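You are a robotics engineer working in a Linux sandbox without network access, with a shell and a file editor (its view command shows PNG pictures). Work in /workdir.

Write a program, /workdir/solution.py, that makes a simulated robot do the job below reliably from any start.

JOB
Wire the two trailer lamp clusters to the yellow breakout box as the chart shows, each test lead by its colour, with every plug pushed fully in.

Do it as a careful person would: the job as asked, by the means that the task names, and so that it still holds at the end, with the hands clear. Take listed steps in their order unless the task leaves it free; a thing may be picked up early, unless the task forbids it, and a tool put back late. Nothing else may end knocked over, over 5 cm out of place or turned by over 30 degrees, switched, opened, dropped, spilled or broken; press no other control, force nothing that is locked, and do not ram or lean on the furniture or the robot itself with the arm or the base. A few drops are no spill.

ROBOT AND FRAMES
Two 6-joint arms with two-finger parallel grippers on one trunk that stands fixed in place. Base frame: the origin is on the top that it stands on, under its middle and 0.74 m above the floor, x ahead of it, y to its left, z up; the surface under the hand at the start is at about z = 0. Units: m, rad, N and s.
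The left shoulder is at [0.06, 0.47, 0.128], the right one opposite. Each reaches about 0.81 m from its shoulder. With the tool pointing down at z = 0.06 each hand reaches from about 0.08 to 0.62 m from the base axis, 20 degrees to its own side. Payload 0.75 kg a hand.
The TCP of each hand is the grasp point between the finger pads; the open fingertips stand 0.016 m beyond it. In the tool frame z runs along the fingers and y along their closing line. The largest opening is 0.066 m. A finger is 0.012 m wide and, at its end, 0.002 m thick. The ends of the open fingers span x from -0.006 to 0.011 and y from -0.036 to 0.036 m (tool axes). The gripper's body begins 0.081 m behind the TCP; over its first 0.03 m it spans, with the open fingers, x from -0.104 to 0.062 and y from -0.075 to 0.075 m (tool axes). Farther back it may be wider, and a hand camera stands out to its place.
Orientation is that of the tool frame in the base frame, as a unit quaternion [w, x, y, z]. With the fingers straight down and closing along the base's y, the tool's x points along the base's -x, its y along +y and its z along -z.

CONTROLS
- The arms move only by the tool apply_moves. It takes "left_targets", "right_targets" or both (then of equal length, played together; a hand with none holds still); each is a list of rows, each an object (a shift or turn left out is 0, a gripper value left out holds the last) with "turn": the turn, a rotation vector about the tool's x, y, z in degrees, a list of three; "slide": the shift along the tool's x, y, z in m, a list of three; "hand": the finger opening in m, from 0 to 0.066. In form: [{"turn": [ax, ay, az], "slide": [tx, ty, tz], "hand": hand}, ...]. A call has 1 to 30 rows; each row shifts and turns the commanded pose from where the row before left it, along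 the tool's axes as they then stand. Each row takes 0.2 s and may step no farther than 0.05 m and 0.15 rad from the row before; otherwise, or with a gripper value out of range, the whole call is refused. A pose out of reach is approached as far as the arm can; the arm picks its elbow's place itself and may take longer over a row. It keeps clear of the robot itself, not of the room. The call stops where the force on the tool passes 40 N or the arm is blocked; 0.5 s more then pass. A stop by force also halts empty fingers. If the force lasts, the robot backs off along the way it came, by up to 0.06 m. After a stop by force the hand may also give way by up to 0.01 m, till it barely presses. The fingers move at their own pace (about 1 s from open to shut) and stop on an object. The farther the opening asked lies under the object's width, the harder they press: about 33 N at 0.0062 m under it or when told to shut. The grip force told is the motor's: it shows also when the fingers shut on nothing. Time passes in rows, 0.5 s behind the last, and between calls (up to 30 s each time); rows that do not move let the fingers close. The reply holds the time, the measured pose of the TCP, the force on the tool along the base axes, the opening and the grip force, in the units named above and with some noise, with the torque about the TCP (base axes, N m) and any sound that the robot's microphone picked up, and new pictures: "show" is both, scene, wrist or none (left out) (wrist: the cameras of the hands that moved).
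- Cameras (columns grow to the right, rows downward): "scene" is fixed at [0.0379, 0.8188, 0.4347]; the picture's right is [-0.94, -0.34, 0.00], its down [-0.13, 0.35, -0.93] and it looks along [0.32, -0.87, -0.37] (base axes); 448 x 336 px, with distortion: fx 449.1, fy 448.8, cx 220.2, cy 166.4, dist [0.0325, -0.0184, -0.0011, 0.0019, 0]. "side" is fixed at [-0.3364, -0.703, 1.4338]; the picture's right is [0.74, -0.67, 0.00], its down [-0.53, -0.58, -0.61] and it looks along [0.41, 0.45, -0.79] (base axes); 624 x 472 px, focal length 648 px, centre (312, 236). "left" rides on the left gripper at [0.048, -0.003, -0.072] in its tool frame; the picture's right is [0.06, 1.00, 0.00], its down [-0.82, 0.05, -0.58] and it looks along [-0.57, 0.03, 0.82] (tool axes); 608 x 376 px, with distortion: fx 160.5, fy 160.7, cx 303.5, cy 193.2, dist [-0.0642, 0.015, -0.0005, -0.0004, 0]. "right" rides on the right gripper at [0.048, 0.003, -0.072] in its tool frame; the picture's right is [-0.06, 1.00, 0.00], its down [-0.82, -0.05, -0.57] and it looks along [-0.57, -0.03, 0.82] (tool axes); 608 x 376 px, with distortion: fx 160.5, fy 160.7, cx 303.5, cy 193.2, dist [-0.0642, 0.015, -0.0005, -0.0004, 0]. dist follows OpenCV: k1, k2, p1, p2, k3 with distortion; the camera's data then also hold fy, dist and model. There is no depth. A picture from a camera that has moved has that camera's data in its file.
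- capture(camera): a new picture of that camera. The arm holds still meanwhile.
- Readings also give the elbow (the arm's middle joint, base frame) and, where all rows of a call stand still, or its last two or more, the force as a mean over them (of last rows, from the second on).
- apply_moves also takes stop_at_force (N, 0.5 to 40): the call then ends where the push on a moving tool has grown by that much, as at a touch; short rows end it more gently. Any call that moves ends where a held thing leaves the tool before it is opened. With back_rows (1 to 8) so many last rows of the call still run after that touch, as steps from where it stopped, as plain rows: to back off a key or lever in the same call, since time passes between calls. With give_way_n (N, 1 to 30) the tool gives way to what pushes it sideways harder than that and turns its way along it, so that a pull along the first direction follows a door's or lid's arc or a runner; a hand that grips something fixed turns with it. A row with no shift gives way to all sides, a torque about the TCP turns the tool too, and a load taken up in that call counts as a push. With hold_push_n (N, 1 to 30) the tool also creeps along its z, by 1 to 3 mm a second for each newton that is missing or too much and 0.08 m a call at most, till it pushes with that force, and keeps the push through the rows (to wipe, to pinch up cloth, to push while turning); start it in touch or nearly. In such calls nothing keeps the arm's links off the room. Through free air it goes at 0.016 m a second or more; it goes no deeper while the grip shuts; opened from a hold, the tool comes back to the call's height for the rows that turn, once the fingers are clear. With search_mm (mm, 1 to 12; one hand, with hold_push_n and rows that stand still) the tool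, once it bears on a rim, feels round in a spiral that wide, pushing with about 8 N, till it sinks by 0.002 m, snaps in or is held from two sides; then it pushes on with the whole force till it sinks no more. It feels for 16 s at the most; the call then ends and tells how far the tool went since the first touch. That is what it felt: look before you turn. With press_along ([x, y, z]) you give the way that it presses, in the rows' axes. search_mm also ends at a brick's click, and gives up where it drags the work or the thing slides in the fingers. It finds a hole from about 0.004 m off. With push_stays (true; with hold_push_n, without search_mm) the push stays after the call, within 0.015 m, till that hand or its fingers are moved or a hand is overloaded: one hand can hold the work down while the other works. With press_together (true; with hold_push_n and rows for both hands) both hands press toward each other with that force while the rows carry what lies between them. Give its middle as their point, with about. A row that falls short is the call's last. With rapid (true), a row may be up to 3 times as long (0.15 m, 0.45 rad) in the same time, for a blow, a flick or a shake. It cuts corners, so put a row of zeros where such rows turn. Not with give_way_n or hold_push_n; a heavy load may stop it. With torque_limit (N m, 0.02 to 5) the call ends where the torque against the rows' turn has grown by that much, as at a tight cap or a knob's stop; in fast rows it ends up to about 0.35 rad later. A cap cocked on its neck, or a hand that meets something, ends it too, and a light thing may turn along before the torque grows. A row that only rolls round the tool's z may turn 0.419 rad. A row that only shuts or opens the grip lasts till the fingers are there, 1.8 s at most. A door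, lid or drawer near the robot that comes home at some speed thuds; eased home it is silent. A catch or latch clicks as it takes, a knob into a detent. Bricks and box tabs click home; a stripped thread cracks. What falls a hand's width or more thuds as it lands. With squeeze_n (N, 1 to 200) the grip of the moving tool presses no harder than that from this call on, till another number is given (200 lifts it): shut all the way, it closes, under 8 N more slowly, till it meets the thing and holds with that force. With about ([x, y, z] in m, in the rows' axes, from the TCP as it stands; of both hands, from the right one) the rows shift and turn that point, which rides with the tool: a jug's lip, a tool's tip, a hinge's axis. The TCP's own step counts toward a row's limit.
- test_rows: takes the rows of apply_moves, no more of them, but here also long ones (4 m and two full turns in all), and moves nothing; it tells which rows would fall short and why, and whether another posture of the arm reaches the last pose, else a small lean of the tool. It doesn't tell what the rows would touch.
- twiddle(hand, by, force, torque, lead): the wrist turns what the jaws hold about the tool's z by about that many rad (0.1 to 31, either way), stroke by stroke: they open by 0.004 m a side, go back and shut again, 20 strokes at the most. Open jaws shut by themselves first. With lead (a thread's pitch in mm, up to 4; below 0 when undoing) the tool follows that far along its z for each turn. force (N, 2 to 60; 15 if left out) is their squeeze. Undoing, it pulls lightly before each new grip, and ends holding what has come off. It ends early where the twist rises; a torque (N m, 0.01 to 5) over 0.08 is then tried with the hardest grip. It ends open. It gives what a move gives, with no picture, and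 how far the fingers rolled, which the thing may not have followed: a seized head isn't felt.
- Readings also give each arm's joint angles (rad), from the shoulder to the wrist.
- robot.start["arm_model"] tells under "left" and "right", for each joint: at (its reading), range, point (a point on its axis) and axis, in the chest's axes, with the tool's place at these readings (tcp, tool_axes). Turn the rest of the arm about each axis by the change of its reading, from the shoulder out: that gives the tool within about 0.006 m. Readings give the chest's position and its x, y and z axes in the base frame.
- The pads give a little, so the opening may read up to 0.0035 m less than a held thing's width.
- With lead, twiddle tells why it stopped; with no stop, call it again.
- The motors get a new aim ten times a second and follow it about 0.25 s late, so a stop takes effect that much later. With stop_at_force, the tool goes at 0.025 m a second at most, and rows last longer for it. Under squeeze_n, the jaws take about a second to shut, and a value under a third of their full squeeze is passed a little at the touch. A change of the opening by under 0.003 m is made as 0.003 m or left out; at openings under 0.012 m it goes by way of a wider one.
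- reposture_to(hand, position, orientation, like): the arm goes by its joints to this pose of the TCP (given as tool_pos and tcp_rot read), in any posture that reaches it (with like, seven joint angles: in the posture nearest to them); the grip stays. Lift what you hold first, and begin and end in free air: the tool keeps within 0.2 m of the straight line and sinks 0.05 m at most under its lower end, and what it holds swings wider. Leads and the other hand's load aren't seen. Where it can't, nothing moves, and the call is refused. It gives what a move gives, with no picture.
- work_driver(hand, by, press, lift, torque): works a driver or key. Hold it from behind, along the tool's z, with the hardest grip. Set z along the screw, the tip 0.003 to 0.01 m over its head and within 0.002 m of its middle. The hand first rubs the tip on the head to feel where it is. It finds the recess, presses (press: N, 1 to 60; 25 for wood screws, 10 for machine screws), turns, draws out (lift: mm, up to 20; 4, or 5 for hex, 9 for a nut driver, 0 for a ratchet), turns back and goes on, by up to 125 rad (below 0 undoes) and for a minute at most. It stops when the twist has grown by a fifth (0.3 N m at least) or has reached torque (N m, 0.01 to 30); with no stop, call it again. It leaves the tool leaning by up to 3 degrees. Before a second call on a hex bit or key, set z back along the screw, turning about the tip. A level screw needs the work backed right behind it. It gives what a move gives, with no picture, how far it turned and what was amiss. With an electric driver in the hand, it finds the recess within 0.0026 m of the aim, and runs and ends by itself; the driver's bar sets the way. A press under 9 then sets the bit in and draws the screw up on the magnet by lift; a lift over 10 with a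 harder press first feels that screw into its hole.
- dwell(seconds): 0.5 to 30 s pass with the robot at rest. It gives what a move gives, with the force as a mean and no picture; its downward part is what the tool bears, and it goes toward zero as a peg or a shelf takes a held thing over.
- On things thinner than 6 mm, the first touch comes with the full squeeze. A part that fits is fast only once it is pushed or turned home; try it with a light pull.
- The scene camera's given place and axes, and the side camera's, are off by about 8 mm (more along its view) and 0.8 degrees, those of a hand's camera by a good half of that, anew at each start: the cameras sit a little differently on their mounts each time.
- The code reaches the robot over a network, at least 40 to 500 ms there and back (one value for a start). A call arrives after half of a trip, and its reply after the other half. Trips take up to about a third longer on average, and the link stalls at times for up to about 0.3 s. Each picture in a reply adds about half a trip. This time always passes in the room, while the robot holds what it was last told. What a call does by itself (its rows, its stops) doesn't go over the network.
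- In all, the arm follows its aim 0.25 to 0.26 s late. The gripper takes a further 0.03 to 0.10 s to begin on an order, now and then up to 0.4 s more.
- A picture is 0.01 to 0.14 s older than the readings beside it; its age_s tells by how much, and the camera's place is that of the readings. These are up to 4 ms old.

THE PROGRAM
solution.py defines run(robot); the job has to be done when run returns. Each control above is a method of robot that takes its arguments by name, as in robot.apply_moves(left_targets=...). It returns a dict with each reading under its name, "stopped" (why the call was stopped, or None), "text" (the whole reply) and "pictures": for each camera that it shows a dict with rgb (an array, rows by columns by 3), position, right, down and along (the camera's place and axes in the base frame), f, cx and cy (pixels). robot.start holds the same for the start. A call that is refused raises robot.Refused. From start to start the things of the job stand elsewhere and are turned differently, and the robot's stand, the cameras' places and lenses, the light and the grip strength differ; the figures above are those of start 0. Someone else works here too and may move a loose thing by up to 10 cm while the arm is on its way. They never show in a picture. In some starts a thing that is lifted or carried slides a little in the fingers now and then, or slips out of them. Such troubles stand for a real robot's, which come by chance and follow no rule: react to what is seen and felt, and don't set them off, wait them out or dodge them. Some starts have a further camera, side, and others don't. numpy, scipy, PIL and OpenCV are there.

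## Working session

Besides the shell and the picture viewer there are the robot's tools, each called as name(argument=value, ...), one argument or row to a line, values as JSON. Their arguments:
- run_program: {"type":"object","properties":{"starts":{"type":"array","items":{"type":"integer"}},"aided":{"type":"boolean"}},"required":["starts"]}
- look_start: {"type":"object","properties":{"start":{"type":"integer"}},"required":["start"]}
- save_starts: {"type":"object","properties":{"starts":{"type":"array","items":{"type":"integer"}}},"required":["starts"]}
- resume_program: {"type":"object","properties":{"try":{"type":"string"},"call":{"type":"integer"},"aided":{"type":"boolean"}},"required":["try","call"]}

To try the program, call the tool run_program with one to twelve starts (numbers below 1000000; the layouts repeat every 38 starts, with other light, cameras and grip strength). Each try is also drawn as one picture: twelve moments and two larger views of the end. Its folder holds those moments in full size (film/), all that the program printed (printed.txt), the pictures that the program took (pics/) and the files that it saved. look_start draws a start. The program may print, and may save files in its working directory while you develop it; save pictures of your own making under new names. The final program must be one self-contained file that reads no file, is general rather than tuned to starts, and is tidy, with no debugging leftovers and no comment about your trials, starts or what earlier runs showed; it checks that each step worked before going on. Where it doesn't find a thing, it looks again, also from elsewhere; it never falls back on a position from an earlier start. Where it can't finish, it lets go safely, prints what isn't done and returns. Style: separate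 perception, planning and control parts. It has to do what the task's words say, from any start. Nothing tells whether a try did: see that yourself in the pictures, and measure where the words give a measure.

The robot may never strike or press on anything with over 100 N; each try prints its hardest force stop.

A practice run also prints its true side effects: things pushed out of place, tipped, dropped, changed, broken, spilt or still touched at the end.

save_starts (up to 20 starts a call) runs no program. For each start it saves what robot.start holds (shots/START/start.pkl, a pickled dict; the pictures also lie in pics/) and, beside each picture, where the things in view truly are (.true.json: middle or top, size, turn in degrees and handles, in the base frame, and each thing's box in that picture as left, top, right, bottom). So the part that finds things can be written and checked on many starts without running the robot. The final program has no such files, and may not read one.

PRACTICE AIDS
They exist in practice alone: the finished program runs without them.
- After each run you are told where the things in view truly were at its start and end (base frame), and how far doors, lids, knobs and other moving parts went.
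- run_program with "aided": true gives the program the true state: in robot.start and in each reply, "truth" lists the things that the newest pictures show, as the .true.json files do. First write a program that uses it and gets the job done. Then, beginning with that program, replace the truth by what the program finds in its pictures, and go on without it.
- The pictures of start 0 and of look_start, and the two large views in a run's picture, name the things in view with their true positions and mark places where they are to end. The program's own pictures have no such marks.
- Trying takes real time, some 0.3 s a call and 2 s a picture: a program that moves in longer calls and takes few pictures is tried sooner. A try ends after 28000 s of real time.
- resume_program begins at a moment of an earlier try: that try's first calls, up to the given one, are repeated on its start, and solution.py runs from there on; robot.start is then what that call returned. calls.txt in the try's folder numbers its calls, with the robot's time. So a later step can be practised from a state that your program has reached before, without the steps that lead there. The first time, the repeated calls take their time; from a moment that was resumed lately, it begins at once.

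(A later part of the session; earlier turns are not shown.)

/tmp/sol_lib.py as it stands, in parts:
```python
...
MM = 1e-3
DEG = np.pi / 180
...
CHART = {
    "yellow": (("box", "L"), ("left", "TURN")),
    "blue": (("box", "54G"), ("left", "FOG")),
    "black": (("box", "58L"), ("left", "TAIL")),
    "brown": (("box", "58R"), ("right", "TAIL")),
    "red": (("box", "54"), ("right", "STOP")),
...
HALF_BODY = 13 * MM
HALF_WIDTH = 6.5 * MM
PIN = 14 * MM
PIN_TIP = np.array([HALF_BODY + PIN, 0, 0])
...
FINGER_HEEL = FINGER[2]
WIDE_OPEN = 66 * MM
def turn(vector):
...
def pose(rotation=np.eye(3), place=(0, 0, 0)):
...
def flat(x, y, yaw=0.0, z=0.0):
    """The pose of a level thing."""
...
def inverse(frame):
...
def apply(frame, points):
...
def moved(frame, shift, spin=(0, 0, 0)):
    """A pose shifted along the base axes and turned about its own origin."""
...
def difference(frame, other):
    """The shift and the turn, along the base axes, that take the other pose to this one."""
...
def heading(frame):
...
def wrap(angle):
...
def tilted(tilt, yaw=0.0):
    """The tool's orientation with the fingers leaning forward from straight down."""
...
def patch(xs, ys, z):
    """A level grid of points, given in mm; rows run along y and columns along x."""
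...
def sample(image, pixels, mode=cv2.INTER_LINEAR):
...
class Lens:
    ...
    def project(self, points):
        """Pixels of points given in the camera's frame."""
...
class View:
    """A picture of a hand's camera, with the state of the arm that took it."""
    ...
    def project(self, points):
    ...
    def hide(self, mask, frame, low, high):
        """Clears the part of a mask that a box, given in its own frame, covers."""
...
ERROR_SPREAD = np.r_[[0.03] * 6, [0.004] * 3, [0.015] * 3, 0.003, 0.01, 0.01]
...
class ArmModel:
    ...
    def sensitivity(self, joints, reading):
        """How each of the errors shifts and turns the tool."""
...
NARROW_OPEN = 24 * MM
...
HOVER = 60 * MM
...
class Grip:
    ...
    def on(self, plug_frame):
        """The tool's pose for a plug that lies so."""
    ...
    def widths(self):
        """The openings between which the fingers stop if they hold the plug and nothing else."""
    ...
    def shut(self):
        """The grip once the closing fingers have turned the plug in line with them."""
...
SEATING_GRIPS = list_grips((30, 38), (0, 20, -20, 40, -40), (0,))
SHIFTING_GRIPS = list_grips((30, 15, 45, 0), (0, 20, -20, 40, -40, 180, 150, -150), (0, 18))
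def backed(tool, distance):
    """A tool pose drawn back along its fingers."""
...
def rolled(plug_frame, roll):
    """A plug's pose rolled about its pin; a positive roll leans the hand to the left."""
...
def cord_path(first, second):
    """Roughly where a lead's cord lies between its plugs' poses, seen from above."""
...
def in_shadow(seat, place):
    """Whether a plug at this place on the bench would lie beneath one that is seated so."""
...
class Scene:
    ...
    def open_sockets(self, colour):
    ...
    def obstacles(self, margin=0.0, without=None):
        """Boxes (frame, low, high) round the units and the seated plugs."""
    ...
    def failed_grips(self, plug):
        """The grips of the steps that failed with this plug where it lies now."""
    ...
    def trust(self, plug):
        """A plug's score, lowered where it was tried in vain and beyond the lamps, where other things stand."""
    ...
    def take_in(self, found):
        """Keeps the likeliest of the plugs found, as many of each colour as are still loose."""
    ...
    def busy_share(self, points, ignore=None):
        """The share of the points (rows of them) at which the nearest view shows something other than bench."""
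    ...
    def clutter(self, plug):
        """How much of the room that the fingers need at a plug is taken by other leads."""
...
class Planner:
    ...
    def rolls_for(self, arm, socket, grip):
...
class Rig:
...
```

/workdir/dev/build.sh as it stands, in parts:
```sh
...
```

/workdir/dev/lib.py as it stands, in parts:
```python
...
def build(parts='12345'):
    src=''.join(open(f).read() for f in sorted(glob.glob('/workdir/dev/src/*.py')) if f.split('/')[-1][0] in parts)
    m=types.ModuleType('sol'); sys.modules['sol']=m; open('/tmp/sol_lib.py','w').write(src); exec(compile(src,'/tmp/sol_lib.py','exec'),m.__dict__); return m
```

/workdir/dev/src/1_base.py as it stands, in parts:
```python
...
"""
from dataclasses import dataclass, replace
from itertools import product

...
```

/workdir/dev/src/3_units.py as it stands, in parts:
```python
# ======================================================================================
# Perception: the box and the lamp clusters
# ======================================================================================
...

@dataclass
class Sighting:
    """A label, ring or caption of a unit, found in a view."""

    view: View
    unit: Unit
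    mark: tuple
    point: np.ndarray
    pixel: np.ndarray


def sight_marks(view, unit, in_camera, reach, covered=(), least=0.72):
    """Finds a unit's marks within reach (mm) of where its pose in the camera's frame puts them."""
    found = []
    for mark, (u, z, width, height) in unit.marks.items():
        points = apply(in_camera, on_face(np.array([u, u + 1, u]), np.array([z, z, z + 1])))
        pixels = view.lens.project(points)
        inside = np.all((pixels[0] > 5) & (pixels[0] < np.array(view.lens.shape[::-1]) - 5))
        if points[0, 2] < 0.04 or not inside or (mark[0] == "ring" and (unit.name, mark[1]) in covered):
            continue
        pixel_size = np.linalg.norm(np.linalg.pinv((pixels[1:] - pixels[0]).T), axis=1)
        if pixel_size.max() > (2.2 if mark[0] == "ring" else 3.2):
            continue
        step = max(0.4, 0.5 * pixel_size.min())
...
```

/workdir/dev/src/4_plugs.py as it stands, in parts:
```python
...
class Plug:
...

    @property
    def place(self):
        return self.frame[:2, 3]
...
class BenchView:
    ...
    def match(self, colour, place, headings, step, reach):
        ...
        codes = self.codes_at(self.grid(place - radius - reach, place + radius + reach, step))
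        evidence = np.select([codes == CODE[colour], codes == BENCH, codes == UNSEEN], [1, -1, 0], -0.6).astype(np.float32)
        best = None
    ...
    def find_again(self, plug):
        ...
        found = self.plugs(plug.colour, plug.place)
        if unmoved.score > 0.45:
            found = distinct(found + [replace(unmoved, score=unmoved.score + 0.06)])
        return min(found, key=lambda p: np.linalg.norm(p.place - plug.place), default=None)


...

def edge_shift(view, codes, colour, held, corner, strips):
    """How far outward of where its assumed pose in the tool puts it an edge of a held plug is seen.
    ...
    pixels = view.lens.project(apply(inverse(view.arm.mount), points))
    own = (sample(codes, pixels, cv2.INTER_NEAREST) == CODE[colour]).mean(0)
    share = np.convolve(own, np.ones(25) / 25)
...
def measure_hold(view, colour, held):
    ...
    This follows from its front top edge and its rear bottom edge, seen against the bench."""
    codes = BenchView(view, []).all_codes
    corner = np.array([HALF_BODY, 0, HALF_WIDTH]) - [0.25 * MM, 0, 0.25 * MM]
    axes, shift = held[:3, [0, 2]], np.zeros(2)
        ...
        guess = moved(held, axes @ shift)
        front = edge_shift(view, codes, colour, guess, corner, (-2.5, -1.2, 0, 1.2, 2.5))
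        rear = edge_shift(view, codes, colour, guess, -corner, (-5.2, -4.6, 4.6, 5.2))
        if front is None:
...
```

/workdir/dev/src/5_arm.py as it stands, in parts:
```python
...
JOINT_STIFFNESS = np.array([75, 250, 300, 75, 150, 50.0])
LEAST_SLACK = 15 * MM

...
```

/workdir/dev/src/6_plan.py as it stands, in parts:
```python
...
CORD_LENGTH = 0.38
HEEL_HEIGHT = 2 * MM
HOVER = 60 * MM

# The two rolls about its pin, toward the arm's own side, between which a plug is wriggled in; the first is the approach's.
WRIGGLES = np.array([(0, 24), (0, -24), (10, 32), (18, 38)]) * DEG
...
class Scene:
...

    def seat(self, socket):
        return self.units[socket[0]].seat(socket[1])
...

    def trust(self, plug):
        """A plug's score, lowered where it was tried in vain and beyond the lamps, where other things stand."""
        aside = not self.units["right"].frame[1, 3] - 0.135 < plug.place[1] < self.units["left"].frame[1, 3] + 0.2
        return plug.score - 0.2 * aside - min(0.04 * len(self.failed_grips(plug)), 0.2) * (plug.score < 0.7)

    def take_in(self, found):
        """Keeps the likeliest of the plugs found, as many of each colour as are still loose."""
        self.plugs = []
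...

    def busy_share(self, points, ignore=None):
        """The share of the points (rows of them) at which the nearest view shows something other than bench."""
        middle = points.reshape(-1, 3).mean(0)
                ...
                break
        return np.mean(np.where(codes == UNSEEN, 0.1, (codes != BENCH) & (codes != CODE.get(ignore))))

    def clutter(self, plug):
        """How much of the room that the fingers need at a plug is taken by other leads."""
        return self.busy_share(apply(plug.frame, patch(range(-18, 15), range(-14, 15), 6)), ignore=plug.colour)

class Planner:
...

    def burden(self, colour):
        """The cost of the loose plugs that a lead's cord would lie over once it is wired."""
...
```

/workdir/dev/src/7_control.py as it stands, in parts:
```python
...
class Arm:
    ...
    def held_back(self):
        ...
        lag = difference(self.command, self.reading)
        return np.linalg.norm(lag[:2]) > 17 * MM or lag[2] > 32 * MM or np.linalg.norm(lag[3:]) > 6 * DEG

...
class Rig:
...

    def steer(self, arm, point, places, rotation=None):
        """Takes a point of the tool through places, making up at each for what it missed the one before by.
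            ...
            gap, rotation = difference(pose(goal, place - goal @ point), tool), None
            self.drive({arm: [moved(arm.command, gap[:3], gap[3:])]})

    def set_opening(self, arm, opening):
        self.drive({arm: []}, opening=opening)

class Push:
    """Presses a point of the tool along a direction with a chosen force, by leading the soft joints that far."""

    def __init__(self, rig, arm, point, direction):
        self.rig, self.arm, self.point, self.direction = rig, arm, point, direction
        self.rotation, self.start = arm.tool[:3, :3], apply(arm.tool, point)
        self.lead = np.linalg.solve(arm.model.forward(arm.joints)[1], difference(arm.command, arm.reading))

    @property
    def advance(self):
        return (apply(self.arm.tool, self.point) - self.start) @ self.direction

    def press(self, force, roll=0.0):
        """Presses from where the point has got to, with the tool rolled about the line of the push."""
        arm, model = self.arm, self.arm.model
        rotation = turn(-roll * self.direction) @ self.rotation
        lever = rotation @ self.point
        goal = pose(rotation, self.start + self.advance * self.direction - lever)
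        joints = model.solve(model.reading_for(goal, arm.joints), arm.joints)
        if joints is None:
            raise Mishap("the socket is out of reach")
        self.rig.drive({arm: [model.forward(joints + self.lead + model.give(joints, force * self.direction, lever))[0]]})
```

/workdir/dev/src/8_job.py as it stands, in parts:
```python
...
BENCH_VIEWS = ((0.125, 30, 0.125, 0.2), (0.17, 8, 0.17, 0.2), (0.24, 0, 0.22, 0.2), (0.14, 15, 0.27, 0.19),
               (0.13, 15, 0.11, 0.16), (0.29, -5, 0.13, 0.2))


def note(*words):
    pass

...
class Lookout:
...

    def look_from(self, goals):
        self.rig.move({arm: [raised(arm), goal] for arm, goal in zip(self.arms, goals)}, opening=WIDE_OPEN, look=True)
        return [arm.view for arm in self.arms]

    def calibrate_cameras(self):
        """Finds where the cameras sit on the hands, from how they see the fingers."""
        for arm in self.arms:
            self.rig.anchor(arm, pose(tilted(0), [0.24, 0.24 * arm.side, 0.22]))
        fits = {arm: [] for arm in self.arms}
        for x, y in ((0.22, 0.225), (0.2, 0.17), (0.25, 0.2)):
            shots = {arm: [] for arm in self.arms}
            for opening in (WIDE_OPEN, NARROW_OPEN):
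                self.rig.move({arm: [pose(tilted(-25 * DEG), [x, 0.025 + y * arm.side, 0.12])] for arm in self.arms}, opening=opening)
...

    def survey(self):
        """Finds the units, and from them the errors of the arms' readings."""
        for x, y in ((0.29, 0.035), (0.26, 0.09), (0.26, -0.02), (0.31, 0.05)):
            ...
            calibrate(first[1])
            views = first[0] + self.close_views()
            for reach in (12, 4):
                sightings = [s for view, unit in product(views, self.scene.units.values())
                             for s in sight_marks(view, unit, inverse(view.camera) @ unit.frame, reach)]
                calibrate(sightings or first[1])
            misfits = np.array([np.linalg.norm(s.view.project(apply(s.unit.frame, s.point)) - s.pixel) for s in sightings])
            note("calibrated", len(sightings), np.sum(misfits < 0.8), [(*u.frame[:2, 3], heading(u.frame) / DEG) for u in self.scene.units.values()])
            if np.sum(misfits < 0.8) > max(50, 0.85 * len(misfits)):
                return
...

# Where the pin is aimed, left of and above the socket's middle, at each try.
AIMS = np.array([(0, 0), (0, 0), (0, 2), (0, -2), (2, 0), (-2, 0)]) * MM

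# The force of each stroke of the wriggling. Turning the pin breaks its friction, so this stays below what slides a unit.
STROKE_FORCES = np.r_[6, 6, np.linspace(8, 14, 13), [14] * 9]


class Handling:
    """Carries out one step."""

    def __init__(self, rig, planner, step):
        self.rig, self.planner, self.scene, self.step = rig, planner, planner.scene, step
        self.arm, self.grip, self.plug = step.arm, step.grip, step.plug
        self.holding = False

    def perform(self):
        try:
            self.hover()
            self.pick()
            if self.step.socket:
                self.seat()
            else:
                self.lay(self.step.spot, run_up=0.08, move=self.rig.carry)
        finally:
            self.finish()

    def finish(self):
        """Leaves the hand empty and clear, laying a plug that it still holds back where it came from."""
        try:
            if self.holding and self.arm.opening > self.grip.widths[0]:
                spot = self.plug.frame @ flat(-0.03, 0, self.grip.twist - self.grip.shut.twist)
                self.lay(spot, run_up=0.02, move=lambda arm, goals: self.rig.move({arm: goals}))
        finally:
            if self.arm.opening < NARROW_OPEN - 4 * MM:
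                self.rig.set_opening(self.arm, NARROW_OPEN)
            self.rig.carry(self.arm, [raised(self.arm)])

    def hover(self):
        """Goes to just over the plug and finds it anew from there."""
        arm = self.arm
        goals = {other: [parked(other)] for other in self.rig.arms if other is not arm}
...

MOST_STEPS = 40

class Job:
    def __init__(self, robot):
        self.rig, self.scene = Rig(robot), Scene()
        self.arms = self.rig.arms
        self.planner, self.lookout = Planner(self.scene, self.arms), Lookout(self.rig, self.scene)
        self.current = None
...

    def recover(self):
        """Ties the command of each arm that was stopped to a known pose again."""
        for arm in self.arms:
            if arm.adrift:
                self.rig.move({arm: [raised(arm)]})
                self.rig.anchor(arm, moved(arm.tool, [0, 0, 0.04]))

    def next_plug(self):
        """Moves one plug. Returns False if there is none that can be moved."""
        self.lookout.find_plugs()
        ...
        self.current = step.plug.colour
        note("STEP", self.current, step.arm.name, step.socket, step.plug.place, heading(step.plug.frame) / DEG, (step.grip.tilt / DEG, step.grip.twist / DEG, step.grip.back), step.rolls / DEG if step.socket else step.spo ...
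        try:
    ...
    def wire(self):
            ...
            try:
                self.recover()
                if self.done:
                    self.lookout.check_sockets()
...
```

View /workdir/view/a.png

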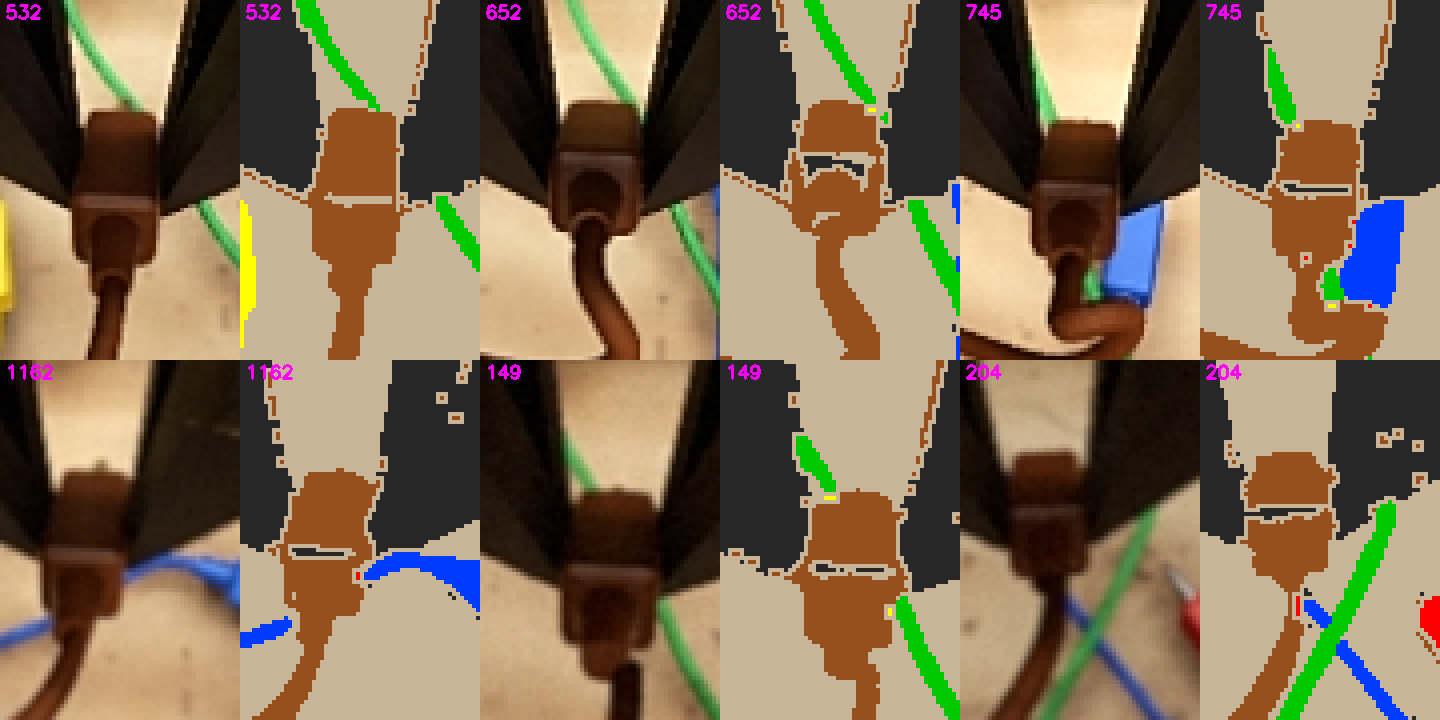

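```bash
cd /workdir/dev; cat > ed.py <<'E'
def sub(f,a,b):
    f='/workdir/dev/src/'+f+'.py'; s=open(f).read(); assert s.count(a)==1,(f,s.count(a),a); open(f,'w').write(s.replace(a,b))
def span(f,start,end,new):
    f='/workdir/dev/src/'+f+'.py'; s=open(f).read(); assert s.count(start)==1,(f,start,s.count(start)); i=s.index(start); j=s.index(end,i+1) if end else len(s); open(f,'w').write(s[:i]+new+s[j:])
E
python - <<'E'
from ed import *
sub('1_base','from itertools import product','from itertools import combinations, permutations, product')
# ---- plugs
f='4_plugs'
sub(f,'[0.25 * MM, 0, 0.25 * MM]','[0.2 * MM, 0, 0.2 * MM]')
sub(f,'def edge_shift(view, codes, colour, held, corner, strips):','def edge_shift(view, mask, held, corner, strips):')
sub(f,'own = (sample(codes, pixels, cv2.INTER_NEAREST) == CODE[colour]).mean(0)','own = sample(mask, pixels, cv2.INTER_NEAREST).mean(0)')
sub(f,'    codes = BenchView(view, []).all_codes\n','    mask = (BenchView(view, []).all_codes == CODE[colour]).astype(np.uint8)\n    mask = cv2.morphologyEx(mask, cv2.MORPH_CLOSE, np.ones((7, 1)))\n')
sub(f,'edge_shift(view, codes, colour, guess, corner,','edge_shift(view, mask, guess, corner,')
sub(f,'edge_shift(view, codes, colour, guess, -corner,','edge_shift(view, mask, guess, -corner,')
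sub(f,'[1, -1, 0], -0.6)','[1, -1, 0], -0.45)')
sub(f,'''        if unmoved.score > 0.45:
            found = distinct(found + [replace(unmoved, score=unmoved.score + 0.06)])
        return min(found, key=lambda p: np.linalg.norm(p.place - plug.place), default=None)
''','''        if unmoved.score > 0.36:
            found = distinct(found + [replace(unmoved, score=unmoved.score + 0.12)])
        return min(found, key=lambda p: np.linalg.norm(p.place - plug.place), default=None)

    def foreign_share(self, points, colour):
        """The share of the points (rows of them) that may lie on a lead of another colour."""
        foreign = ~np.isin(self.codes, (UNSEEN, BENCH, CODE[colour]))
        foreign = cv2.morphologyEx(foreign.astype(np.uint8), cv2.MORPH_OPEN, np.ones((2, 2)))
        return sample(foreign, self.view.project(points), cv2.INTER_NEAREST).mean()
''')
# ---- arm
f='5_arm'
sub(f,'LEAST_SLACK = 15 * MM','JOINT_FRICTION = np.array([2.5, 13, 8, 4, 4, 3.5]) / 1000\nLEAST_SLACK = 15 * MM')
open('src/5_arm.py','r+').read()
s=open('src/5_arm.py').read().rstrip('\n')+'''

    def drag(self, joints, shift, spin=(0, 0, 0)):
        """The angles by which the joints' aims must lead them to overcome their friction in such a motion of the tool."""
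        return JOINT_FRICTION * np.tanh(np.linalg.solve(self.forward(joints)[1], np.r_[shift, spin]) / 0.004)


'''
open('src/5_arm.py','w').write(s)
# ---- plan
f='6_plan'
sub(f,'''HOVER = 60 * MM
''','''HOVER = 60 * MM
WITHDRAWAL = 60 * MM
''')
sub(f,'''    @property
    def opening(self):''','''    def ahead(self, plug_frame):
        """The direction along the plug in which the fingers lean."""
        return plug_frame[:3, 0] * np.cos(self.shut.twist)

    @property
    def opening(self):''')
span(f,'@dataclass\nclass Step:','    def seat(self, socket):','''@dataclass
class Step:
    """Pick a plug up with an arm and seat it in a socket, wriggling between rolls, or lay it at a spot on its way there."""

    plug: Plug
    socket: tuple
    mate: np.ndarray
    arm: object = None
    grip: Grip = None
    rolls: np.ndarray = None
    spot: np.ndarray = None
    cost: float = 0.0


class Scene:
    """What is known of the units, the seated plugs and the loose ones, and of the steps that failed."""

    def __init__(self, shoulders):
        self.units, self.shoulders = make_units(), np.array(shoulders)[:, :2]
        self.seated = set()
        self.plugs, self.benches, self.failures = [], [], []

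''')
span(f,'    def trust(self, plug):','    def take_in','''    def trust(self, plug):
        """A plug's score, lowered where it was tried in vain, and by the arms' feet and beyond the lamps, where other things stand."""
        aside = not self.units["right"].frame[1, 3] - 0.135 < plug.place[1] < self.units["left"].frame[1, 3] + 0.2
        aside |= np.linalg.norm(self.shoulders - plug.place, axis=1).min() < 0.14
        return plug.score - 0.2 * aside - min(0.03 * len(self.failed_grips(plug)), 0.2) * (plug.score < 0.7)

''')
span(f,'    def burden(self, colour):',None,'''    def hindrance(self, wired, loose):
        """The cost of wiring one lead before another, whose plugs its cord would then lie over or enclose."""
        scene, cost = self.scene, 0.0
        path = cord_path(*(scene.seat(socket) for socket in CHART[wired]))
        for plug in (plug for plug in scene.plugs if plug.colour == loose):
            crossed = np.clip(2 - np.linalg.norm(path - plug.place, axis=1).min() / 0.018, 0, 1)
            enclosed = cv2.pointPolygonTest(path.astype(np.float32), tuple(plug.place), False) > 0
            travel = min(np.linalg.norm(scene.seat(socket)[:2, 3] - plug.place) for socket in CHART[loose])
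            cost += max(crossed, 0.5 * enclosed) * (1 + travel / 0.15)
        return cost

    def head_starts(self):
        """For each lead that is not begun, the cost of taking it next rather than following the best order."""
        colours = [colour for colour in CHART if len(self.scene.open_sockets(colour)) == 2]
        hindrances = {pair: self.hindrance(*pair) for pair in permutations(colours, 2)}
        totals = {order: sum(hindrances[pair] for pair in combinations(order, 2)) for order in permutations(colours)}
        return {colour: min(total for order, total in totals.items() if order[0] == colour) - min(totals.values()) for colour in colours}

    def seating(self, task):
        """The step that seats a plug at once, if one arm reaches both it and the socket."""
        plug, seat = task.plug, self.scene.seat(task.socket)
        arms = sorted(self.arms, key=lambda arm: np.linalg.norm(arm.model.shoulder - seat[:3, 3]))
        for grip, arm in product(self.untried(SEATING_GRIPS, plug), arms):
            rolls = self.rolls_for(arm, task.socket, grip) if self.can_grip(arm, plug.frame, grip) else None
            if rolls is not None:
                buried = sum(in_shadow(seat, other.place) for other in self.scene.plugs if other is not plug)
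                cost = self.strain(seat, task.mate) + 6 * buried + abs(grip.twist) + abs(rolls[0])
                return replace(task, arm=arm, grip=grip, rolls=rolls, cost=cost)
        return None

    def spots(self, step, yaw, near):
        """Places (cost, pose) to lay a plug, best first; free ones by a place to the left or right are preferred."""
        front = min(unit.frame[0, 3] for unit in self.scene.units.values())
        middle = self.scene.units["box"].frame[1, 3]
        zone = np.vstack([patch(range(-44, 33, 2), range(-20, 21, 2), z) for z in (0, 18)])
        spots = []
        for x, y in product(front - np.arange(0.085, 0.25, 0.015), middle + np.arange(-0.32, 0.33, 0.01)):
            spot = flat(x, y, yaw, HALF_WIDTH)
            cost = 25 * self.scene.busy_share(apply(spot, zone)) + 5 * abs(x - front + 0.11) + 5 * abs(y - near)
            if step.mate is not None:
                cost += 2 * self.strain(spot, step.mate) + 3 * (abs(y - step.mate[1, 3]) < 0.04)
            spots.append((cost, spot))
        return sorted(spots, key=lambda spot: spot[0])

    def free_spot(self, step, near):
        """The cost and pose of the best spot at which a step's arm can lay its plug so that it can be seated from there,
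        even if its cord turns it somewhat; or None."""
        seaters = [(arm, grip) for arm in self.arms for grip in SEATING_GRIPS[:2] if self.rolls_for(arm, step.socket, grip) is not None]
        yaw = np.sign(heading(step.plug.frame)) * 80 * DEG if step.grip.shut.twist else 0.0
        for cost, spot in self.spots(step, yaw, near):
            turned = [spot @ flat(0, 0, change) for change in (-30 * DEG, 30 * DEG)]
            if np.linalg.norm(spot[:2, 3] - step.plug.place) > 0.03 and self.can_grip(step.arm, spot, step.grip.shut, 25 * MM) \\
                    and any(all(arm.model.reaches(grip.on(frame)) for frame in turned) for arm, grip in seaters):
                return cost, spot
        return None

    def shifting(self, task):
        """The step that lays a plug on a free spot on its way to its socket."""
        grips = product(self.untried(SHIFTING_GRIPS, task.plug), self.arms)
        grip, arm = next(((grip, arm) for grip, arm in grips if self.can_grip(arm, task.plug.frame, grip)), (None, None))
        step = replace(task, arm=arm, grip=grip)
        found = grip and self.free_spot(step, self.scene.seat(task.socket)[1, 3])
        return found and replace(step, spot=found[1], cost=3 + found[0])

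    def steps_for(self, colour):
        """The possible next steps with a lead. Its cord stays uncrossed if its left plug goes to its left socket.

        A plug is shifted if it can't be seated from where it lies, or if that has failed twice."""
        scene = self.scene
        plugs = sorted((plug for plug in scene.plugs if plug.colour == colour), key=lambda plug: plug.place[1])
        sockets = sorted(scene.open_sockets(colour), key=lambda socket: scene.seat(socket)[1, 3])
        ends = [scene.seat(socket) for socket in CHART[colour] if socket in scene.seated]
        stubborn = min((len(scene.failed_grips(plug)) for plug in plugs), default=0) % 4 >= 2
        for plan in (self.shifting, self.seating) if stubborn else (self.seating, self.shifting):
            steps = []
            for (i, plug), (j, socket) in product(enumerate(plugs), enumerate(sockets)):
                step = plan(Step(plug, socket, next(iter(ends + [other.frame for other in plugs if other is not plug]), None)))
                if step:
                    step.cost += 20 * scene.clutter(plug) + 2 * len(scene.failed_grips(plug)) + 1.5 * (len(plugs) == 2 and i != j)
                    steps.append(step)
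            if steps:
                break
        return steps

    def next_step(self, current):
        """The cheapest step; the lead that is in hand at present is preferred."""
        steps, head_starts = [], self.head_starts()
        for colour in CHART:
            for step in self.steps_for(colour):
                step.cost += -4 if colour == current else head_starts.get(colour, -1)
                steps.append(step)
        return min(steps, key=lambda step: step.cost, default=None)

    def run_in(self, step, bench):
        """How far behind a plug the fingers have to come down, as seen from just over it, so as to meet no other cord."""
        plug, ahead = step.plug, step.grip.ahead(step.plug.frame)
        if not self.can_grip(step.arm, moved(plug.frame, -WITHDRAWAL * ahead), step.grip, 0.8 * LEAST_SLACK):
            return 0.0
        tool = step.grip.on(plug.frame)
        level = flat(*apply(tool, FINGER_HEEL)[:2], heading(plug.frame) + step.grip.twist)
        shaft = np.vstack([apply(level, patch(range(-3, 14), range(-12, 13), 0)) + z * MM * tool[:3, 2] / tool[2, 2] for z in range(3, 31, 3)])
        shares = {back: bench.foreign_share(shaft - back * ahead, plug.colour) for back in np.array([0, 18, 26, 34, 42]) * MM}
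        note("shaft", list(shares.values()))
        return min(shares, key=lambda back: shares[back] + 0.6 * back)


''')
# ---- control
f='7_control'
sub(f,'np.linalg.norm(lag[:2]) > 17 * MM or lag[2] > 32 * MM','np.linalg.norm(lag[:2]) > 19 * MM or lag[2] > 36 * MM')
sub(f,'''    def set_opening(self''','''    def veer(self, arm, old, new, distance):
        """Moves the tool some way in a new direction, making up for the friction of the joints that reverse."""
        model = arm.model
        change = model.forward(arm.joints)[1] @ (model.drag(arm.joints, 0.02 * new) - model.drag(arm.joints, 0.02 * old))
        turned = moved(arm.command, change[:3], change[3:])
        self.drive({arm: [turned, moved(turned, distance * new)]})

    def set_opening(self''')
span(f,'class Push:',None,'''class Push:
    """Presses a point of the tool along a direction with a chosen force, by leading the soft joints that far.

    The tool must have come along that direction."""

    def __init__(self, rig, arm, point, direction):
        self.rig, self.arm, self.point, self.direction = rig, arm, point, direction
        self.rotation, self.start, self.roll = arm.tool[:3, :3], apply(arm.tool, point), 0.0
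        lead = np.linalg.solve(arm.model.forward(arm.joints)[1], difference(arm.command, arm.reading))
        self.sag = lead - arm.model.drag(arm.joints, 0.02 * direction)

    @property
    def advance(self):
        return (apply(self.arm.tool, self.point) - self.start) @ self.direction

    def joints_at(self, roll):
        """The joint angles that put the point where it has got to, at a roll, and the point's lever there."""
        rotation = turn(-roll * self.direction) @ self.rotation
        goal = pose(rotation, self.start + self.advance * self.direction - rotation @ self.point)
        joints = self.arm.model.solve(self.arm.model.reading_for(goal, self.arm.joints), self.arm.joints)
        if joints is None:
            raise Mishap("the socket is out of reach")
        return joints, rotation @ self.point

    def press(self, force, roll):
        """Presses from where the point has got to, while the tool rolls about the line of the push to a new angle."""
        model, commands, spin = self.arm.model, [], (self.roll - roll) * self.direction
        for angle in np.linspace(self.roll, roll, int(np.ceil(abs(roll - self.roll) / (0.85 * ROW_TURN))) + 1):
            joints, lever = self.joints_at(angle)
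            shift = np.cross(lever, spin) if roll != self.roll else 0.02 * np.sign(force) * self.direction
            lead = self.sag + model.drag(joints, shift, spin) + model.give(joints, force * self.direction, lever)
            commands.append(model.forward(joints + lead)[0])
        self.roll = roll
        self.rig.drive({self.arm: commands})


''')
E
```

```text
(no output)
```

```bash
cd /workdir/dev; cat > c8.py <<'E'
from b2 import *
import sol
R=Run('029_start20'); sc=R.scene(12); box=sc.units['box'].frame; bx,by=box[:2,3]
def info(a,goal):
    a.model.errors=np.zeros(15)
    if not a.model.reaches(goal,0.03): return None
    a.reading=goal; a.joints=a.model.solve(goal); a.opening=WIDE_OPEN; v=View(a,np.zeros((376,608,3),np.uint8)); rows=[]
    for k,u in enumerate(sc.units.values()):
        for m,(uu,z,w,h) in u.marks.items():
            P=apply(u.frame,on_face(uu+np.array([0,1,0,-w/2,w/2]),z+np.array([0,0,1,0,0]))); px=v.project(P)
            if np.any(px<5) or np.any(px>[603,371]) or apply(inverse(v.camera),P[0])[2]<0.04: continue
            if np.linalg.norm(np.linalg.pinv((px[1:3]-px[0]).T),axis=1).max()>(2.0 if m[0]=='ring' else 2.8) or not v.clear[px[:,1].astype(int),px[:,0].astype(int)].all(): continue
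            J=np.zeros((2,39)); o=0 if a.name=='left' else 15
            for i in range(15):
                a.model.errors=np.eye(15)[i]*ERROR_SPREAD*0.01; J[:,o+i]=(v.project(P[0])-px[0])/0.01
            a.model.errors=np.zeros(15)
            for i in range(3):
                d=np.eye(3)[i]*1e-4; J[:,30+3*k+i]=(v.project(apply(moved(u.frame,[d[0],d[1],0],[0,0,d[2]]),on_face(uu,z)))-px[0])/1e-4*0.3
            rows.append(J/0.6)
    if len(rows)<3: return None
    J=np.vstack(rows); return J.T@J*min(1,8/len(rows)),len(rows)
A=[R.arm(12,h) for h in('left','right')]
H=np.eye(39)
for n in (7,8,9):
    for h in('left','right'):
        a=R.arm(n,h); H+=info(a,a.reading)[0] if info(R.arm(n,h),R.arm(n,h).reading) else 0
T=[]
for a,o in zip(A,(0,15)):
    for x,y,yaw in product((0.25,0.38),(-0.1,0.05,0.2,0.3),(-80,-40,0,0,40,80)):
        g=pose(tilted(30*DEG,yaw*DEG),[x,by+y*a.side,0.02])
        if a.model.reaches(g):
            s=a.model.sensitivity(a.model.solve(g),g)*ERROR_SPREAD; M=np.zeros((4,39)); M[:,o:o+15]=s[2:]*np.array([1,.13,.13,.05])[:,None]; T.append(M)
T=np.vstack(T)
def metric(H): return np.sqrt(4*np.mean(np.sum(T@np.linalg.inv(H)*T,1)))/MM
print(metric(H)); C={}
for back,(yl,yr),z,tilt,yaw in product((0.1,0.16),((0.08,-0.22),(0.15,-0.15),(0.22,-0.08),(0.3,0.0),(0.0,-0.3)),(0.08,),(10,30,45),(-80,-55,0,55,80)):
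    r=[info(a,pose(tilted(tilt*DEG,yaw*DEG),[bx-back,by+y,z])) for a,y in zip(A,(yl,yr))]
    if all(r): C[back,yl,yr,z,tilt,yaw]=(r[0][0]+r[1][0],r[0][1],r[1][1])
for i in range(6):
    k=min(C,key=lambda k:metric(H+C[k][0])); H=H+C[k][0]; print(k,C.pop(k)[1:],'%.2f'%metric(H))
E
time python c8.py
```

```text
Traceback (most recent call last):
  File "/workdir/dev/c8.py", line 3, in <module>
    R=Run('029_start20'); sc=R.scene(12); box=sc.units['box'].frame; bx,by=box[:2,3]
                             ~~~~~~~^^^^
  File "/workdir/dev/an.py", line 13, in scene
    sc=Scene(); sc.seated=s.L[n]['seated']
TypeError: Scene.__init__() missing 1 required positional argument: 'shoulders'

real	0m0.753s
user	0m0.726s
sys	0m0.115s
```

```bash
cd /workdir/dev; sed -i 's/sc=Scene();/sc=Scene([a.model.shoulder for a in s.A.values()]);/' an.py; time python c8.py
```

```text
2.453745489347516
(0.1, 0.15, -0.15, 0.08, 30, -55) (8, 8) 1.29
(0.1, 0.15, -0.15, 0.08, 10, 55) (7, 9) 0.77
(0.1, 0.0, -0.3, 0.08, 10, -55) (8, 5) 0.66
(0.16, 0.22, -0.08, 0.08, 45, 80) (3, 7) 0.54
(0.16, 0.15, -0.15, 0.08, 45, 0) (11, 18) 0.48
(0.1, 0.08, -0.22, 0.08, 45, 80) (4, 7) 0.42
real	0m5.250s
user	0m5.328s
sys	0m0.098s
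```

```bash
cd /workdir/dev; python - <<'E'
from ed import *
f='8_job'
sub(f,'''               (0.13, 15, 0.11, 0.16), (0.29, -5, 0.13, 0.2))
''','''               (0.13, 15, 0.11, 0.16), (0.29, -5, 0.13, 0.2))

# Low views of the units that show the arms' errors as they are in a grip: distance before the box, to the left, lean, yaw.
SLANT_VIEWS = ((0.16, -0.07, 45, -80), (0.115, 0, 30, -55), (0.17, 0, 40, 0), (0.115, 0, 10, 55), (0.16, 0.07, 45, 80))
''')
span(f,'    def look_from(self, goals):','    def calibrate_cameras','''    def look_from(self, goals):
        self.rig.move({arm: [raised(arm), goal] for arm, goal in zip(self.arms, goals)}, opening=WIDE_OPEN, look=True)
        return [arm.view for arm in self.arms]

    def recover(self):
        """Ties the command of each arm that was stopped to a known pose again."""
        for arm in self.arms:
            if arm.adrift:
                self.rig.move({arm: [raised(arm)]})
                self.rig.anchor(arm, moved(arm.tool, [0, 0, 0.04]))

''')
sub(f,'''    def survey(self):
''','''    def slant_views(self):
        """Views of the units from as many of the slant poses as the arms can take."""
        x, y = self.scene.units["box"].frame[:2, 3]
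        views = []
        for back, left, tilt, yaw in SLANT_VIEWS:
            goals = [pose(tilted(tilt * DEG, yaw * DEG), [x - back, y + left + 0.15 * arm.side, 0.1]) for arm in self.arms]
            try:
                views += self.look_from([goal if arm.model.reaches(goal) else parked(arm) for arm, goal in zip(self.arms, goals)])
            except Mishap as mishap:
                note("MISHAP", mishap)
                self.recover()
        return views

    def survey(self):
''')
sub(f,'''            views = first[0] + self.close_views()
            for reach in (12, 4):
                sightings = [s for view, unit in product(views, self.scene.units.values())
''','''            views = first[0]
            for more, reach in ((self.close_views, 12), (self.slant_views, 12), (list, 4)):
                views += more()
                sightings = [s for view, unit in product(views, self.scene.units.values())
''')
sub(f,'np.sum(misfits < 0.8) > max(50, 0.85 * len(misfits))','np.sum(misfits < 1) > max(50, 0.85 * len(misfits))')
sub(f,'np.sum(misfits < 0.8), [','np.sum(misfits < 1), [')
span(f,'# Where the pin is aimed,','# ======================================================================================\n# The work: the whole job','''# Where the pin is aimed, left of and above the socket's middle, at each try.
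AIMS = np.array([(0, 0), (0, 1.5), (0, -2), (2, 0), (-2, 0)]) * MM

# Turning the pin breaks its friction, so that it creeps in under less force than would slide a unit along the bench.
FIRST_FORCE, SAFE_FORCE, MOST_FORCE = 5, 9, 17
MOST_STROKES = 90


class Handling:
    """Carries out one step."""

    def __init__(self, rig, planner, step):
        self.rig, self.planner, self.scene, self.step = rig, planner, planner.scene, replace(step)
        self.arm, self.grip, self.colour = step.arm, step.grip, step.plug.colour
        self.holding = False

    def perform(self):
        try:
            self.pick(self.planner.run_in(self.step, self.hover()))
            if self.step.spot is None:
                self.seat()
            else:
                self.lay(self.step.spot, 0.08, self.rig.carry)
        finally:
            self.finish()

    def finish(self):
        """Leaves the hand empty and clear."""
        try:
            if self.holding and self.arm.opening > self.grip.widths[0]:
                self.put_aside()
        finally:
            if self.arm.opening < NARROW_OPEN - 4 * MM:
                self.rig.set_opening(self.arm, NARROW_OPEN)
            self.rig.carry(self.arm, [raised(self.arm)])

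    def put_aside(self):
        """Lays the plug on a free spot near where it came from or, if a cord doesn't let it get there, right at that place."""
        self.rig.move({self.arm: [raised(self.arm)]})
        found = self.planner.free_spot(self.step, self.step.plug.place[1])
        note("aside", found and (found[0], found[1][:2, 3]))
        if found:
            with suppress(Mishap):
                self.lay(found[1], 0.08, self.rig.carry)
        if self.holding:
            origin = self.step.plug.frame @ flat(-0.02, 0, self.grip.twist - self.grip.shut.twist)
            self.lay(origin, 0.02, lambda arm, goals: self.rig.move({arm: goals}))

    def hover(self):
        """Goes to just over the plug and finds it anew from there. Returns what is seen of the bench."""
        arm, step = self.arm, self.step
        goals = {other: [parked(other)] for other in self.rig.arms if other is not arm}
        for _ in range(4):
            above = backed(self.grip.on(step.plug.frame), HOVER)
            self.rig.move({**goals, arm: [backed(above, 0.03), above]}, look=True)
            bench = BenchView(arm.view, self.scene.obstacles(3 * MM))
            seen = bench.find_again(step.plug)
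            note("hover", seen and (seen.score, (seen.place - step.plug.place) / MM, wrap(heading(seen.frame) - heading(step.plug.frame)) / DEG))
            if seen is None or not self.planner.can_grip(arm, seen.frame, self.grip, 0.8 * LEAST_SLACK):
                break
            gap, step.plug, goals = difference(seen.frame, step.plug.frame), seen, {}
            if np.linalg.norm(gap[:3]) < 12 * MM and abs(gap[5]) < 12 * DEG:
                return bench
        raise Mishap(f"the {self.colour} plug was not where it could be gripped")

    def pick(self, run_in):
        """Comes down with the fingers together, so that no other cord gets between them, and opens them just over the bench.

        With a run-in, they come down behind the plug, slide forward under the cords that cross it and draw it out backward."""
        arm, rig, plug = self.arm, self.rig, self.step.plug
        ahead = self.grip.ahead(plug.frame)
        tool = moved(self.grip.on(plug.frame), [0, 0, len(self.scene.failed_grips(plug)) % 2 * 2 * MM] - run_in * ahead)
        heel, upward = apply(tool, FINGER_HEEL), tool[:3, 2] / tool[2, 2]
        shut_rises, open_rises = ((18, 9), (4, 0)) if run_in > 20 * MM else ((22, 14), (6, 0))
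        rig.move({arm: [backed(tool, HOVER - 5 * MM)]}, opening=2 * MM)
        rig.move({arm: [backed(tool, 0.043)]})
        rig.steer(arm, FINGER_HEEL, [heel + rise * MM * upward for rise in shut_rises])
        rig.set_opening(arm, self.grip.opening)
        rig.steer(arm, FINGER_HEEL, [heel + rise * MM * upward for rise in open_rises])
        if run_in:
            note("landed", run_in / MM, (apply(arm.tool, FINGER_HEEL) - heel) / MM)
            rig.veer(arm, tool[:3, 2], ahead, 0.3 * run_in)
            heel = heel + run_in * ahead
            note("veered", (apply(arm.tool, FINGER_HEEL) - heel + 0.7 * run_in * ahead) / MM)
            rig.steer(arm, FINGER_HEEL, [heel - share * run_in * ahead for share in (0.4, 0.15, 0)])
        short = apply(arm.tool, FINGER_HEEL) - heel
        note("down", short / MM)
        rig.drive({arm: [moved(arm.command, [0, 0, max(short[2], 0) + MM])]})
        rig.set_opening(arm, 0.0)
        note("grip", arm.opening / MM)
        if not self.grip.widths[0] < arm.opening < self.grip.widths[1]:
            raise Mishap(f"the grip on the {self.colour} plug is not clean")
        self.holding = True
        if run_in:
            rig.veer(arm, ahead, [0, 0, 0.6] - ahead, 0.012)
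            rig.drive({arm: [moved(arm.command, [0, 0, 8 * MM] - (WITHDRAWAL - 0.012) * ahead)]})
            note("withdrawn", (apply(arm.tool, FINGER_HEEL) - heel) / MM)

    def arc_to(self, goal):
        """Poses that lift the plug and take it to a goal, high enough that its cord sweeps no other lead along."""
        start = raised(self.arm)
        gap = difference(goal, start)
        top = moved(start, gap[:3] / 2, gap[3:] / 2)
        top[2, 3] = np.clip(0.07 + 0.45 * np.linalg.norm(gap[:2]), top[2, 3], 0.17)
        return [start, top, goal]

    def lay(self, spot, run_up, move):
        """Lays the plug down going forward, so that its cord trails straight behind it."""
        arm = self.arm
        tool = moved(self.grip.shut.on(spot), [0, 0, 2 * MM])
        slope = np.array([0, 0, 0.06]) - run_up * spot[:3, 0]
        move(arm, self.arc_to(moved(tool, slope)) + [moved(tool, 0.4 * slope)])
        self.rig.steer(arm, np.zeros(3), [tool[:3, 3] + share * slope for share in (0.15, 0)])
        self.rig.set_opening(arm, NARROW_OPEN)
        self.holding = False

    def check_hold(self, unit, left):
        """Looks at the plug against the bench before its socket. Returns its pose in the tool's frame."""
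        arm, held = self.arm, inverse(self.grip.shut.on(np.eye(4)))
        for aside in (0, 0.03):
            self.rig.carry(arm, self.arc_to(unit.frame @ pose(tilted(5 * DEG), [-0.14, left + aside * arm.side, 0.1])), look=True)
            shift = measure_hold(arm.view, self.colour, held)
            note("hold", arm.opening / MM, None if shift is None else shift / MM)
            if shift is not None and arm.opening > self.grip.widths[0] and abs(shift[0]) < 7 * MM and abs(shift[1] + MM) < 5 * MM:
                return held @ pose(place=[shift[0], 0, shift[1]])
        raise Mishap(f"the {self.colour} plug is not held well")

    def sight_unit(self, unit, left):
        """The pose of the socket's unit as this arm sees it from close by."""
        arm = self.arm
        for aside, back in ((0, 0.085), (0.025, 0.1), (-0.025, 0.1)):
            self.rig.carry(arm, [facing(unit, left + aside * arm.side, back, self.step.rolls[0])], look=True)
            frame, agreed = track_unit(arm.view, unit, unit.frame, 10, [0.006, 0.006, 0.002, 0.03], self.scene.seated)
            note("locate", agreed, (frame - unit.frame)[:3, 3] / MM, (heading(frame) - heading(unit.frame)) / DEG)
            if agreed >= (2 if aside else 3):
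                unit.frame = flat(*frame[:2, 3], heading(frame))
                return frame
        raise Mishap(f"the {unit.name} unit was not where it had been")

    def aim(self, unit, frame, held, offset):
        """Steers the pin's tip to the socket's mouth, with a last look past the plug on the way. Returns where the mouth is."""
        arm, rig, tip = self.arm, self.rig, apply(held, PIN_TIP)
        socket, way = unit.sockets[self.step.socket[1]], frame[:3, 0]
        touching = rolled(frame @ pose(place=socket - PIN_TIP), self.step.rolls[0]) @ inverse(held)
        rig.carry(arm, [moved(touching, [0, 0, 8 * MM] - back * way) for back in (0.062, 0.042)])
        rig.steer(arm, tip, [apply(frame, socket) - back * MM * way for back in (31, 23)], touching[:3, :3], look=True)
        half = np.array([HALF_BODY, HALF_WIDTH, HALF_WIDTH]) + 0.5 * MM
        arm.view.hide(arm.view.clear, arm.tool @ held, -half, half)
        found, agreed = track_unit(arm.view, unit, frame, 5, [0.001, 0.003, 0.003, 0.002], self.scene.seated)
        note("near", agreed, (found - frame)[:3, 3] / MM, (apply(arm.tool, tip) - apply(frame, socket)) / MM)
        mouth = apply(found, socket + [0, *offset])
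        rig.steer(arm, tip, [mouth - back * MM * way for back in (15, 9)])
        for back in (5, 4, 3.3, 2.6):
            rig.steer(arm, tip, [mouth - back * MM * way])
            error = apply(arm.tool, tip) - mouth
            if np.linalg.norm(np.cross(error, way)) < 0.7 * MM:
                break
        note("aim", back, error / MM, difference(arm.tool, touching)[3:] / DEG)
        rig.steer(arm, tip, [mouth + MM * way])
        return mouth

    def wriggle_in(self, push, start):
        """Rolls the plug to and fro, with just the force that keeps it creeping in, till it snaps home or gets nowhere."""
        stroke = self.step.rolls[1] - self.step.rolls[0]
        force, depths = FIRST_FORCE, []
        push.press(3, 0.0)
        push.press(force, 0.0)
        self.trace = [f"{start / MM:.1f}"]  # note
        for index in range(MOST_STROKES):
            depths.append(start + push.advance)
            self.trace.append(f"{force:.0f}:{depths[-1] / MM:.1f}" if index % 2 == 0 else "")  # note
            if "snap" in self.rig.heard:
                return
            if index >= 2 and index % 2 == 0:
                missed = depths[-1] < min(2 + index / 2, 5) * MM
                if missed or depths[-1] > PIN + 15 * MM or index >= 12 and depths[-1] - depths[-13] < 0.6 * MM:
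                    return
                gain = depths[-1] - depths[-3]
                force += (gain < 0.8 * MM) - (gain > 2 * MM and force > FIRST_FORCE)
                force = min(force, MOST_FORCE if depths[-1] < PIN + 3 * MM else SAFE_FORCE)
            push.press(force, (index + 1) % 2 * stroke)

    def wriggle_out(self, push, start):
        stroke = self.step.rolls[1] - self.step.rolls[0]
        for index in range(MOST_STROKES // 2):
            if start + push.advance < 3 * MM:
                break
            push.press(-min(FIRST_FORCE + index / 2, MOST_FORCE), stroke - push.roll)

    def push_home(self, tip, direction, mouth):
        """Pushes the plug in till it snaps home. If it doesn't, draws it out again and returns False."""
        push = Push(self.rig, self.arm, tip, direction)
        start = (push.start - mouth) @ direction
        self.rig.heard = ""
        with suppress(Mishap):
            self.wriggle_in(push, start)
        note("push", " ".join(w for w in getattr(self, "trace", []) if w), f"{(start + push.advance) / MM:.1f}", "SNAP" if "snap" in self.rig.heard else "MISS")
        if "snap" not in self.rig.heard:
            self.wriggle_out(push, start)
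            return False
        self.holding = False
        self.scene.seated.add(self.step.socket)
        push.press(0, push.roll)
        return True

    def seat(self):
        unit = self.scene.units[self.step.socket[0]]
        left = unit.sockets[self.step.socket[1]][1]
        for offset in AIMS:
            held = self.check_hold(unit, left)
            frame = self.sight_unit(unit, left)
            if self.push_home(apply(held, PIN_TIP), frame[:3, 0], self.aim(unit, frame, held, offset)):
                return
            self.rig.carry(self.arm, [moved(self.arm.tool, [0, 0, 5 * MM] - 0.035 * frame[:3, 0])])
        raise Mishap(f"the {self.colour} plug did not go into its socket")


''')
sub(f,'MOST_STEPS = 40','MOST_STEPS = 50')
sub(f,'''        self.rig, self.scene = Rig(robot), Scene()
        self.arms = self.rig.arms
''','''        self.rig = Rig(robot)
        self.arms = self.rig.arms
        self.scene = Scene([arm.model.shoulder for arm in self.arms])
''')
span(f,'''    def recover(self):
        """Ties the command of each arm that was stopped to a known pose again."""
        for arm in self.arms:
            if arm.adrift:
                self.rig.move({arm: [raised(arm)]})
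                self.rig.anchor(arm, moved(arm.tool, [0, 0, 0.04]))

    def next_plug''','        """Moves one plug.','    def next_plug(self):\n')
sub(f,'''                self.recover()
                if self.done:''','''                self.lookout.recover()
                if self.done:''')
sub(f,'step.rolls / DEG if step.socket else step.spot[:2, 3]','step.rolls / DEG if step.spot is None else ("to", step.spot[:2, 3])')
sub('1_base','from dataclasses','from contextlib import suppress\nfrom dataclasses')
f='7_control'
sub(f,'def steer(self, arm, point, places, rotation=None):','def steer(self, arm, point, places, rotation=None, look=False):')
sub(f,'''            self.drive({arm: [moved(arm.command, gap[:3], gap[3:])]})
''','''            self.drive({arm: [moved(arm.command, gap[:3], gap[3:])]}, look=look and place is places[-1])
''')
E
sed -i 's/least_share, *0.7/XX/' src/3_units.py; grep -n "0.7)\[0\]" src/3_units.py; ./build.sh
cat > s9.py <<'E'
import lib,time; from common import *
import an; from an import *
src=open('src/8_job.py').read(); import sol; exec(src,sol.__dict__)
for name,ns in eval(sys.argv[1]):
  R=an.Run(name)
  for n in ns:
    t=time.time(); sc=R.scene(n); found=[]
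    for k in (n-1,n):
      for h in('left','right'):
        b=an.BenchView(R.view(k,h),sc.obstacles(3*MM)); sc.benches.append(b); found+=[p for c in CHART for p in b.plugs(c)]
    sc.take_in(found); t1=time.time(); P=an.Planner(sc,list(R.A.values())); hs=P.head_starts()
    print(name,n,{k:round(v,1) for k,v in hs.items()}); s=P.next_step(None); t2=time.time()
    print(s.plug.colour,s.plug.place*100,s.arm.name,s.socket,'%.1f'%s.cost); f=P.free_spot(s,s.plug.place[1]); print(f[0],f[1][:2,3]*100)
    print(t1-t,t2-t1,time.time()-t2)
E
python s9.py "(('029_start2',(11,)),('029_start9',(11,)),('029_start20',(11,718)))"
```

```text
173:        peak = summit(correlate(sample(view.image, window), sample(view.clear, window) > 0, template, 0.7)[0])
1805 /workdir/solution.py
029_start2 11 {'yellow': np.float64(3.3), 'blue': np.float64(1.4), 'black': np.float64(3.2), 'brown': np.float64(0.0), 'red': np.float64(1.5), 'green': np.float64(1.5)}
green [36.4 -3. ] right ('right', 'TURN') 1.5
1.25933372437856 [ 27.5 -23.1]
6.311798572540283 1.0375916957855225 0.45877504348754883
029_start9 11 {'yellow': np.float64(2.8), 'blue': np.float64(1.9), 'black': np.float64(2.6), 'brown': np.float64(0.0), 'red': np.float64(2.1), 'green': np.float64(0.8)}
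brown [39.2 22.6] left ('box', '58R') 0.0
0.9626812459879617 [29.   8.3]
5.50065803527832 1.1243693828582764 0.9439854621887207
029_start20 11 {'yellow': np.float64(1.6), 'blue': np.float64(0.6), 'black': np.float64(4.1), 'brown': np.float64(0.0), 'red': np.float64(4.3), 'green': np.float64(0.6)}
brown [39.1 24.1] left ('box', '58R') 0.2
1.2868177432146042 [21.9 32.4]
6.191190242767334 1.3299682140350342 2.3396170139312744
029_start20 718 {}
red [ 33.9 -19.6] right ('box', '54') 0.4
0.25290206499254253 [ 28.4 -19.7]
2.549405336380005 0.030895471572875977 0.3556203842163086
```

```bash
cd /workdir/dev; python - <<'E'
from ed import *
sub('6_plan','HEEL_HEIGHT = 2 * MM','HEEL_HEIGHT = 3 * MM')
sub('6_plan','self.scene.busy_share(apply(spot, zone))','self.scene.busy_share(apply(spot, zone), step.plug.colour)')
sub('6_plan','def busy_share(self, points, ignore=None):','def busy_share(self, points, colour):')
sub('6_plan','shows something other than bench.','shows neither bench nor this colour.')
sub('6_plan','(codes != CODE.get(ignore))','(codes != CODE[colour])')
sub('6_plan','ignore=plug.colour)','plug.colour)')
sub('3_units','template, 0.7)[0])','template, 0.62)[0])')
E
./build.sh
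```

```text
1805 /workdir/solution.py
```

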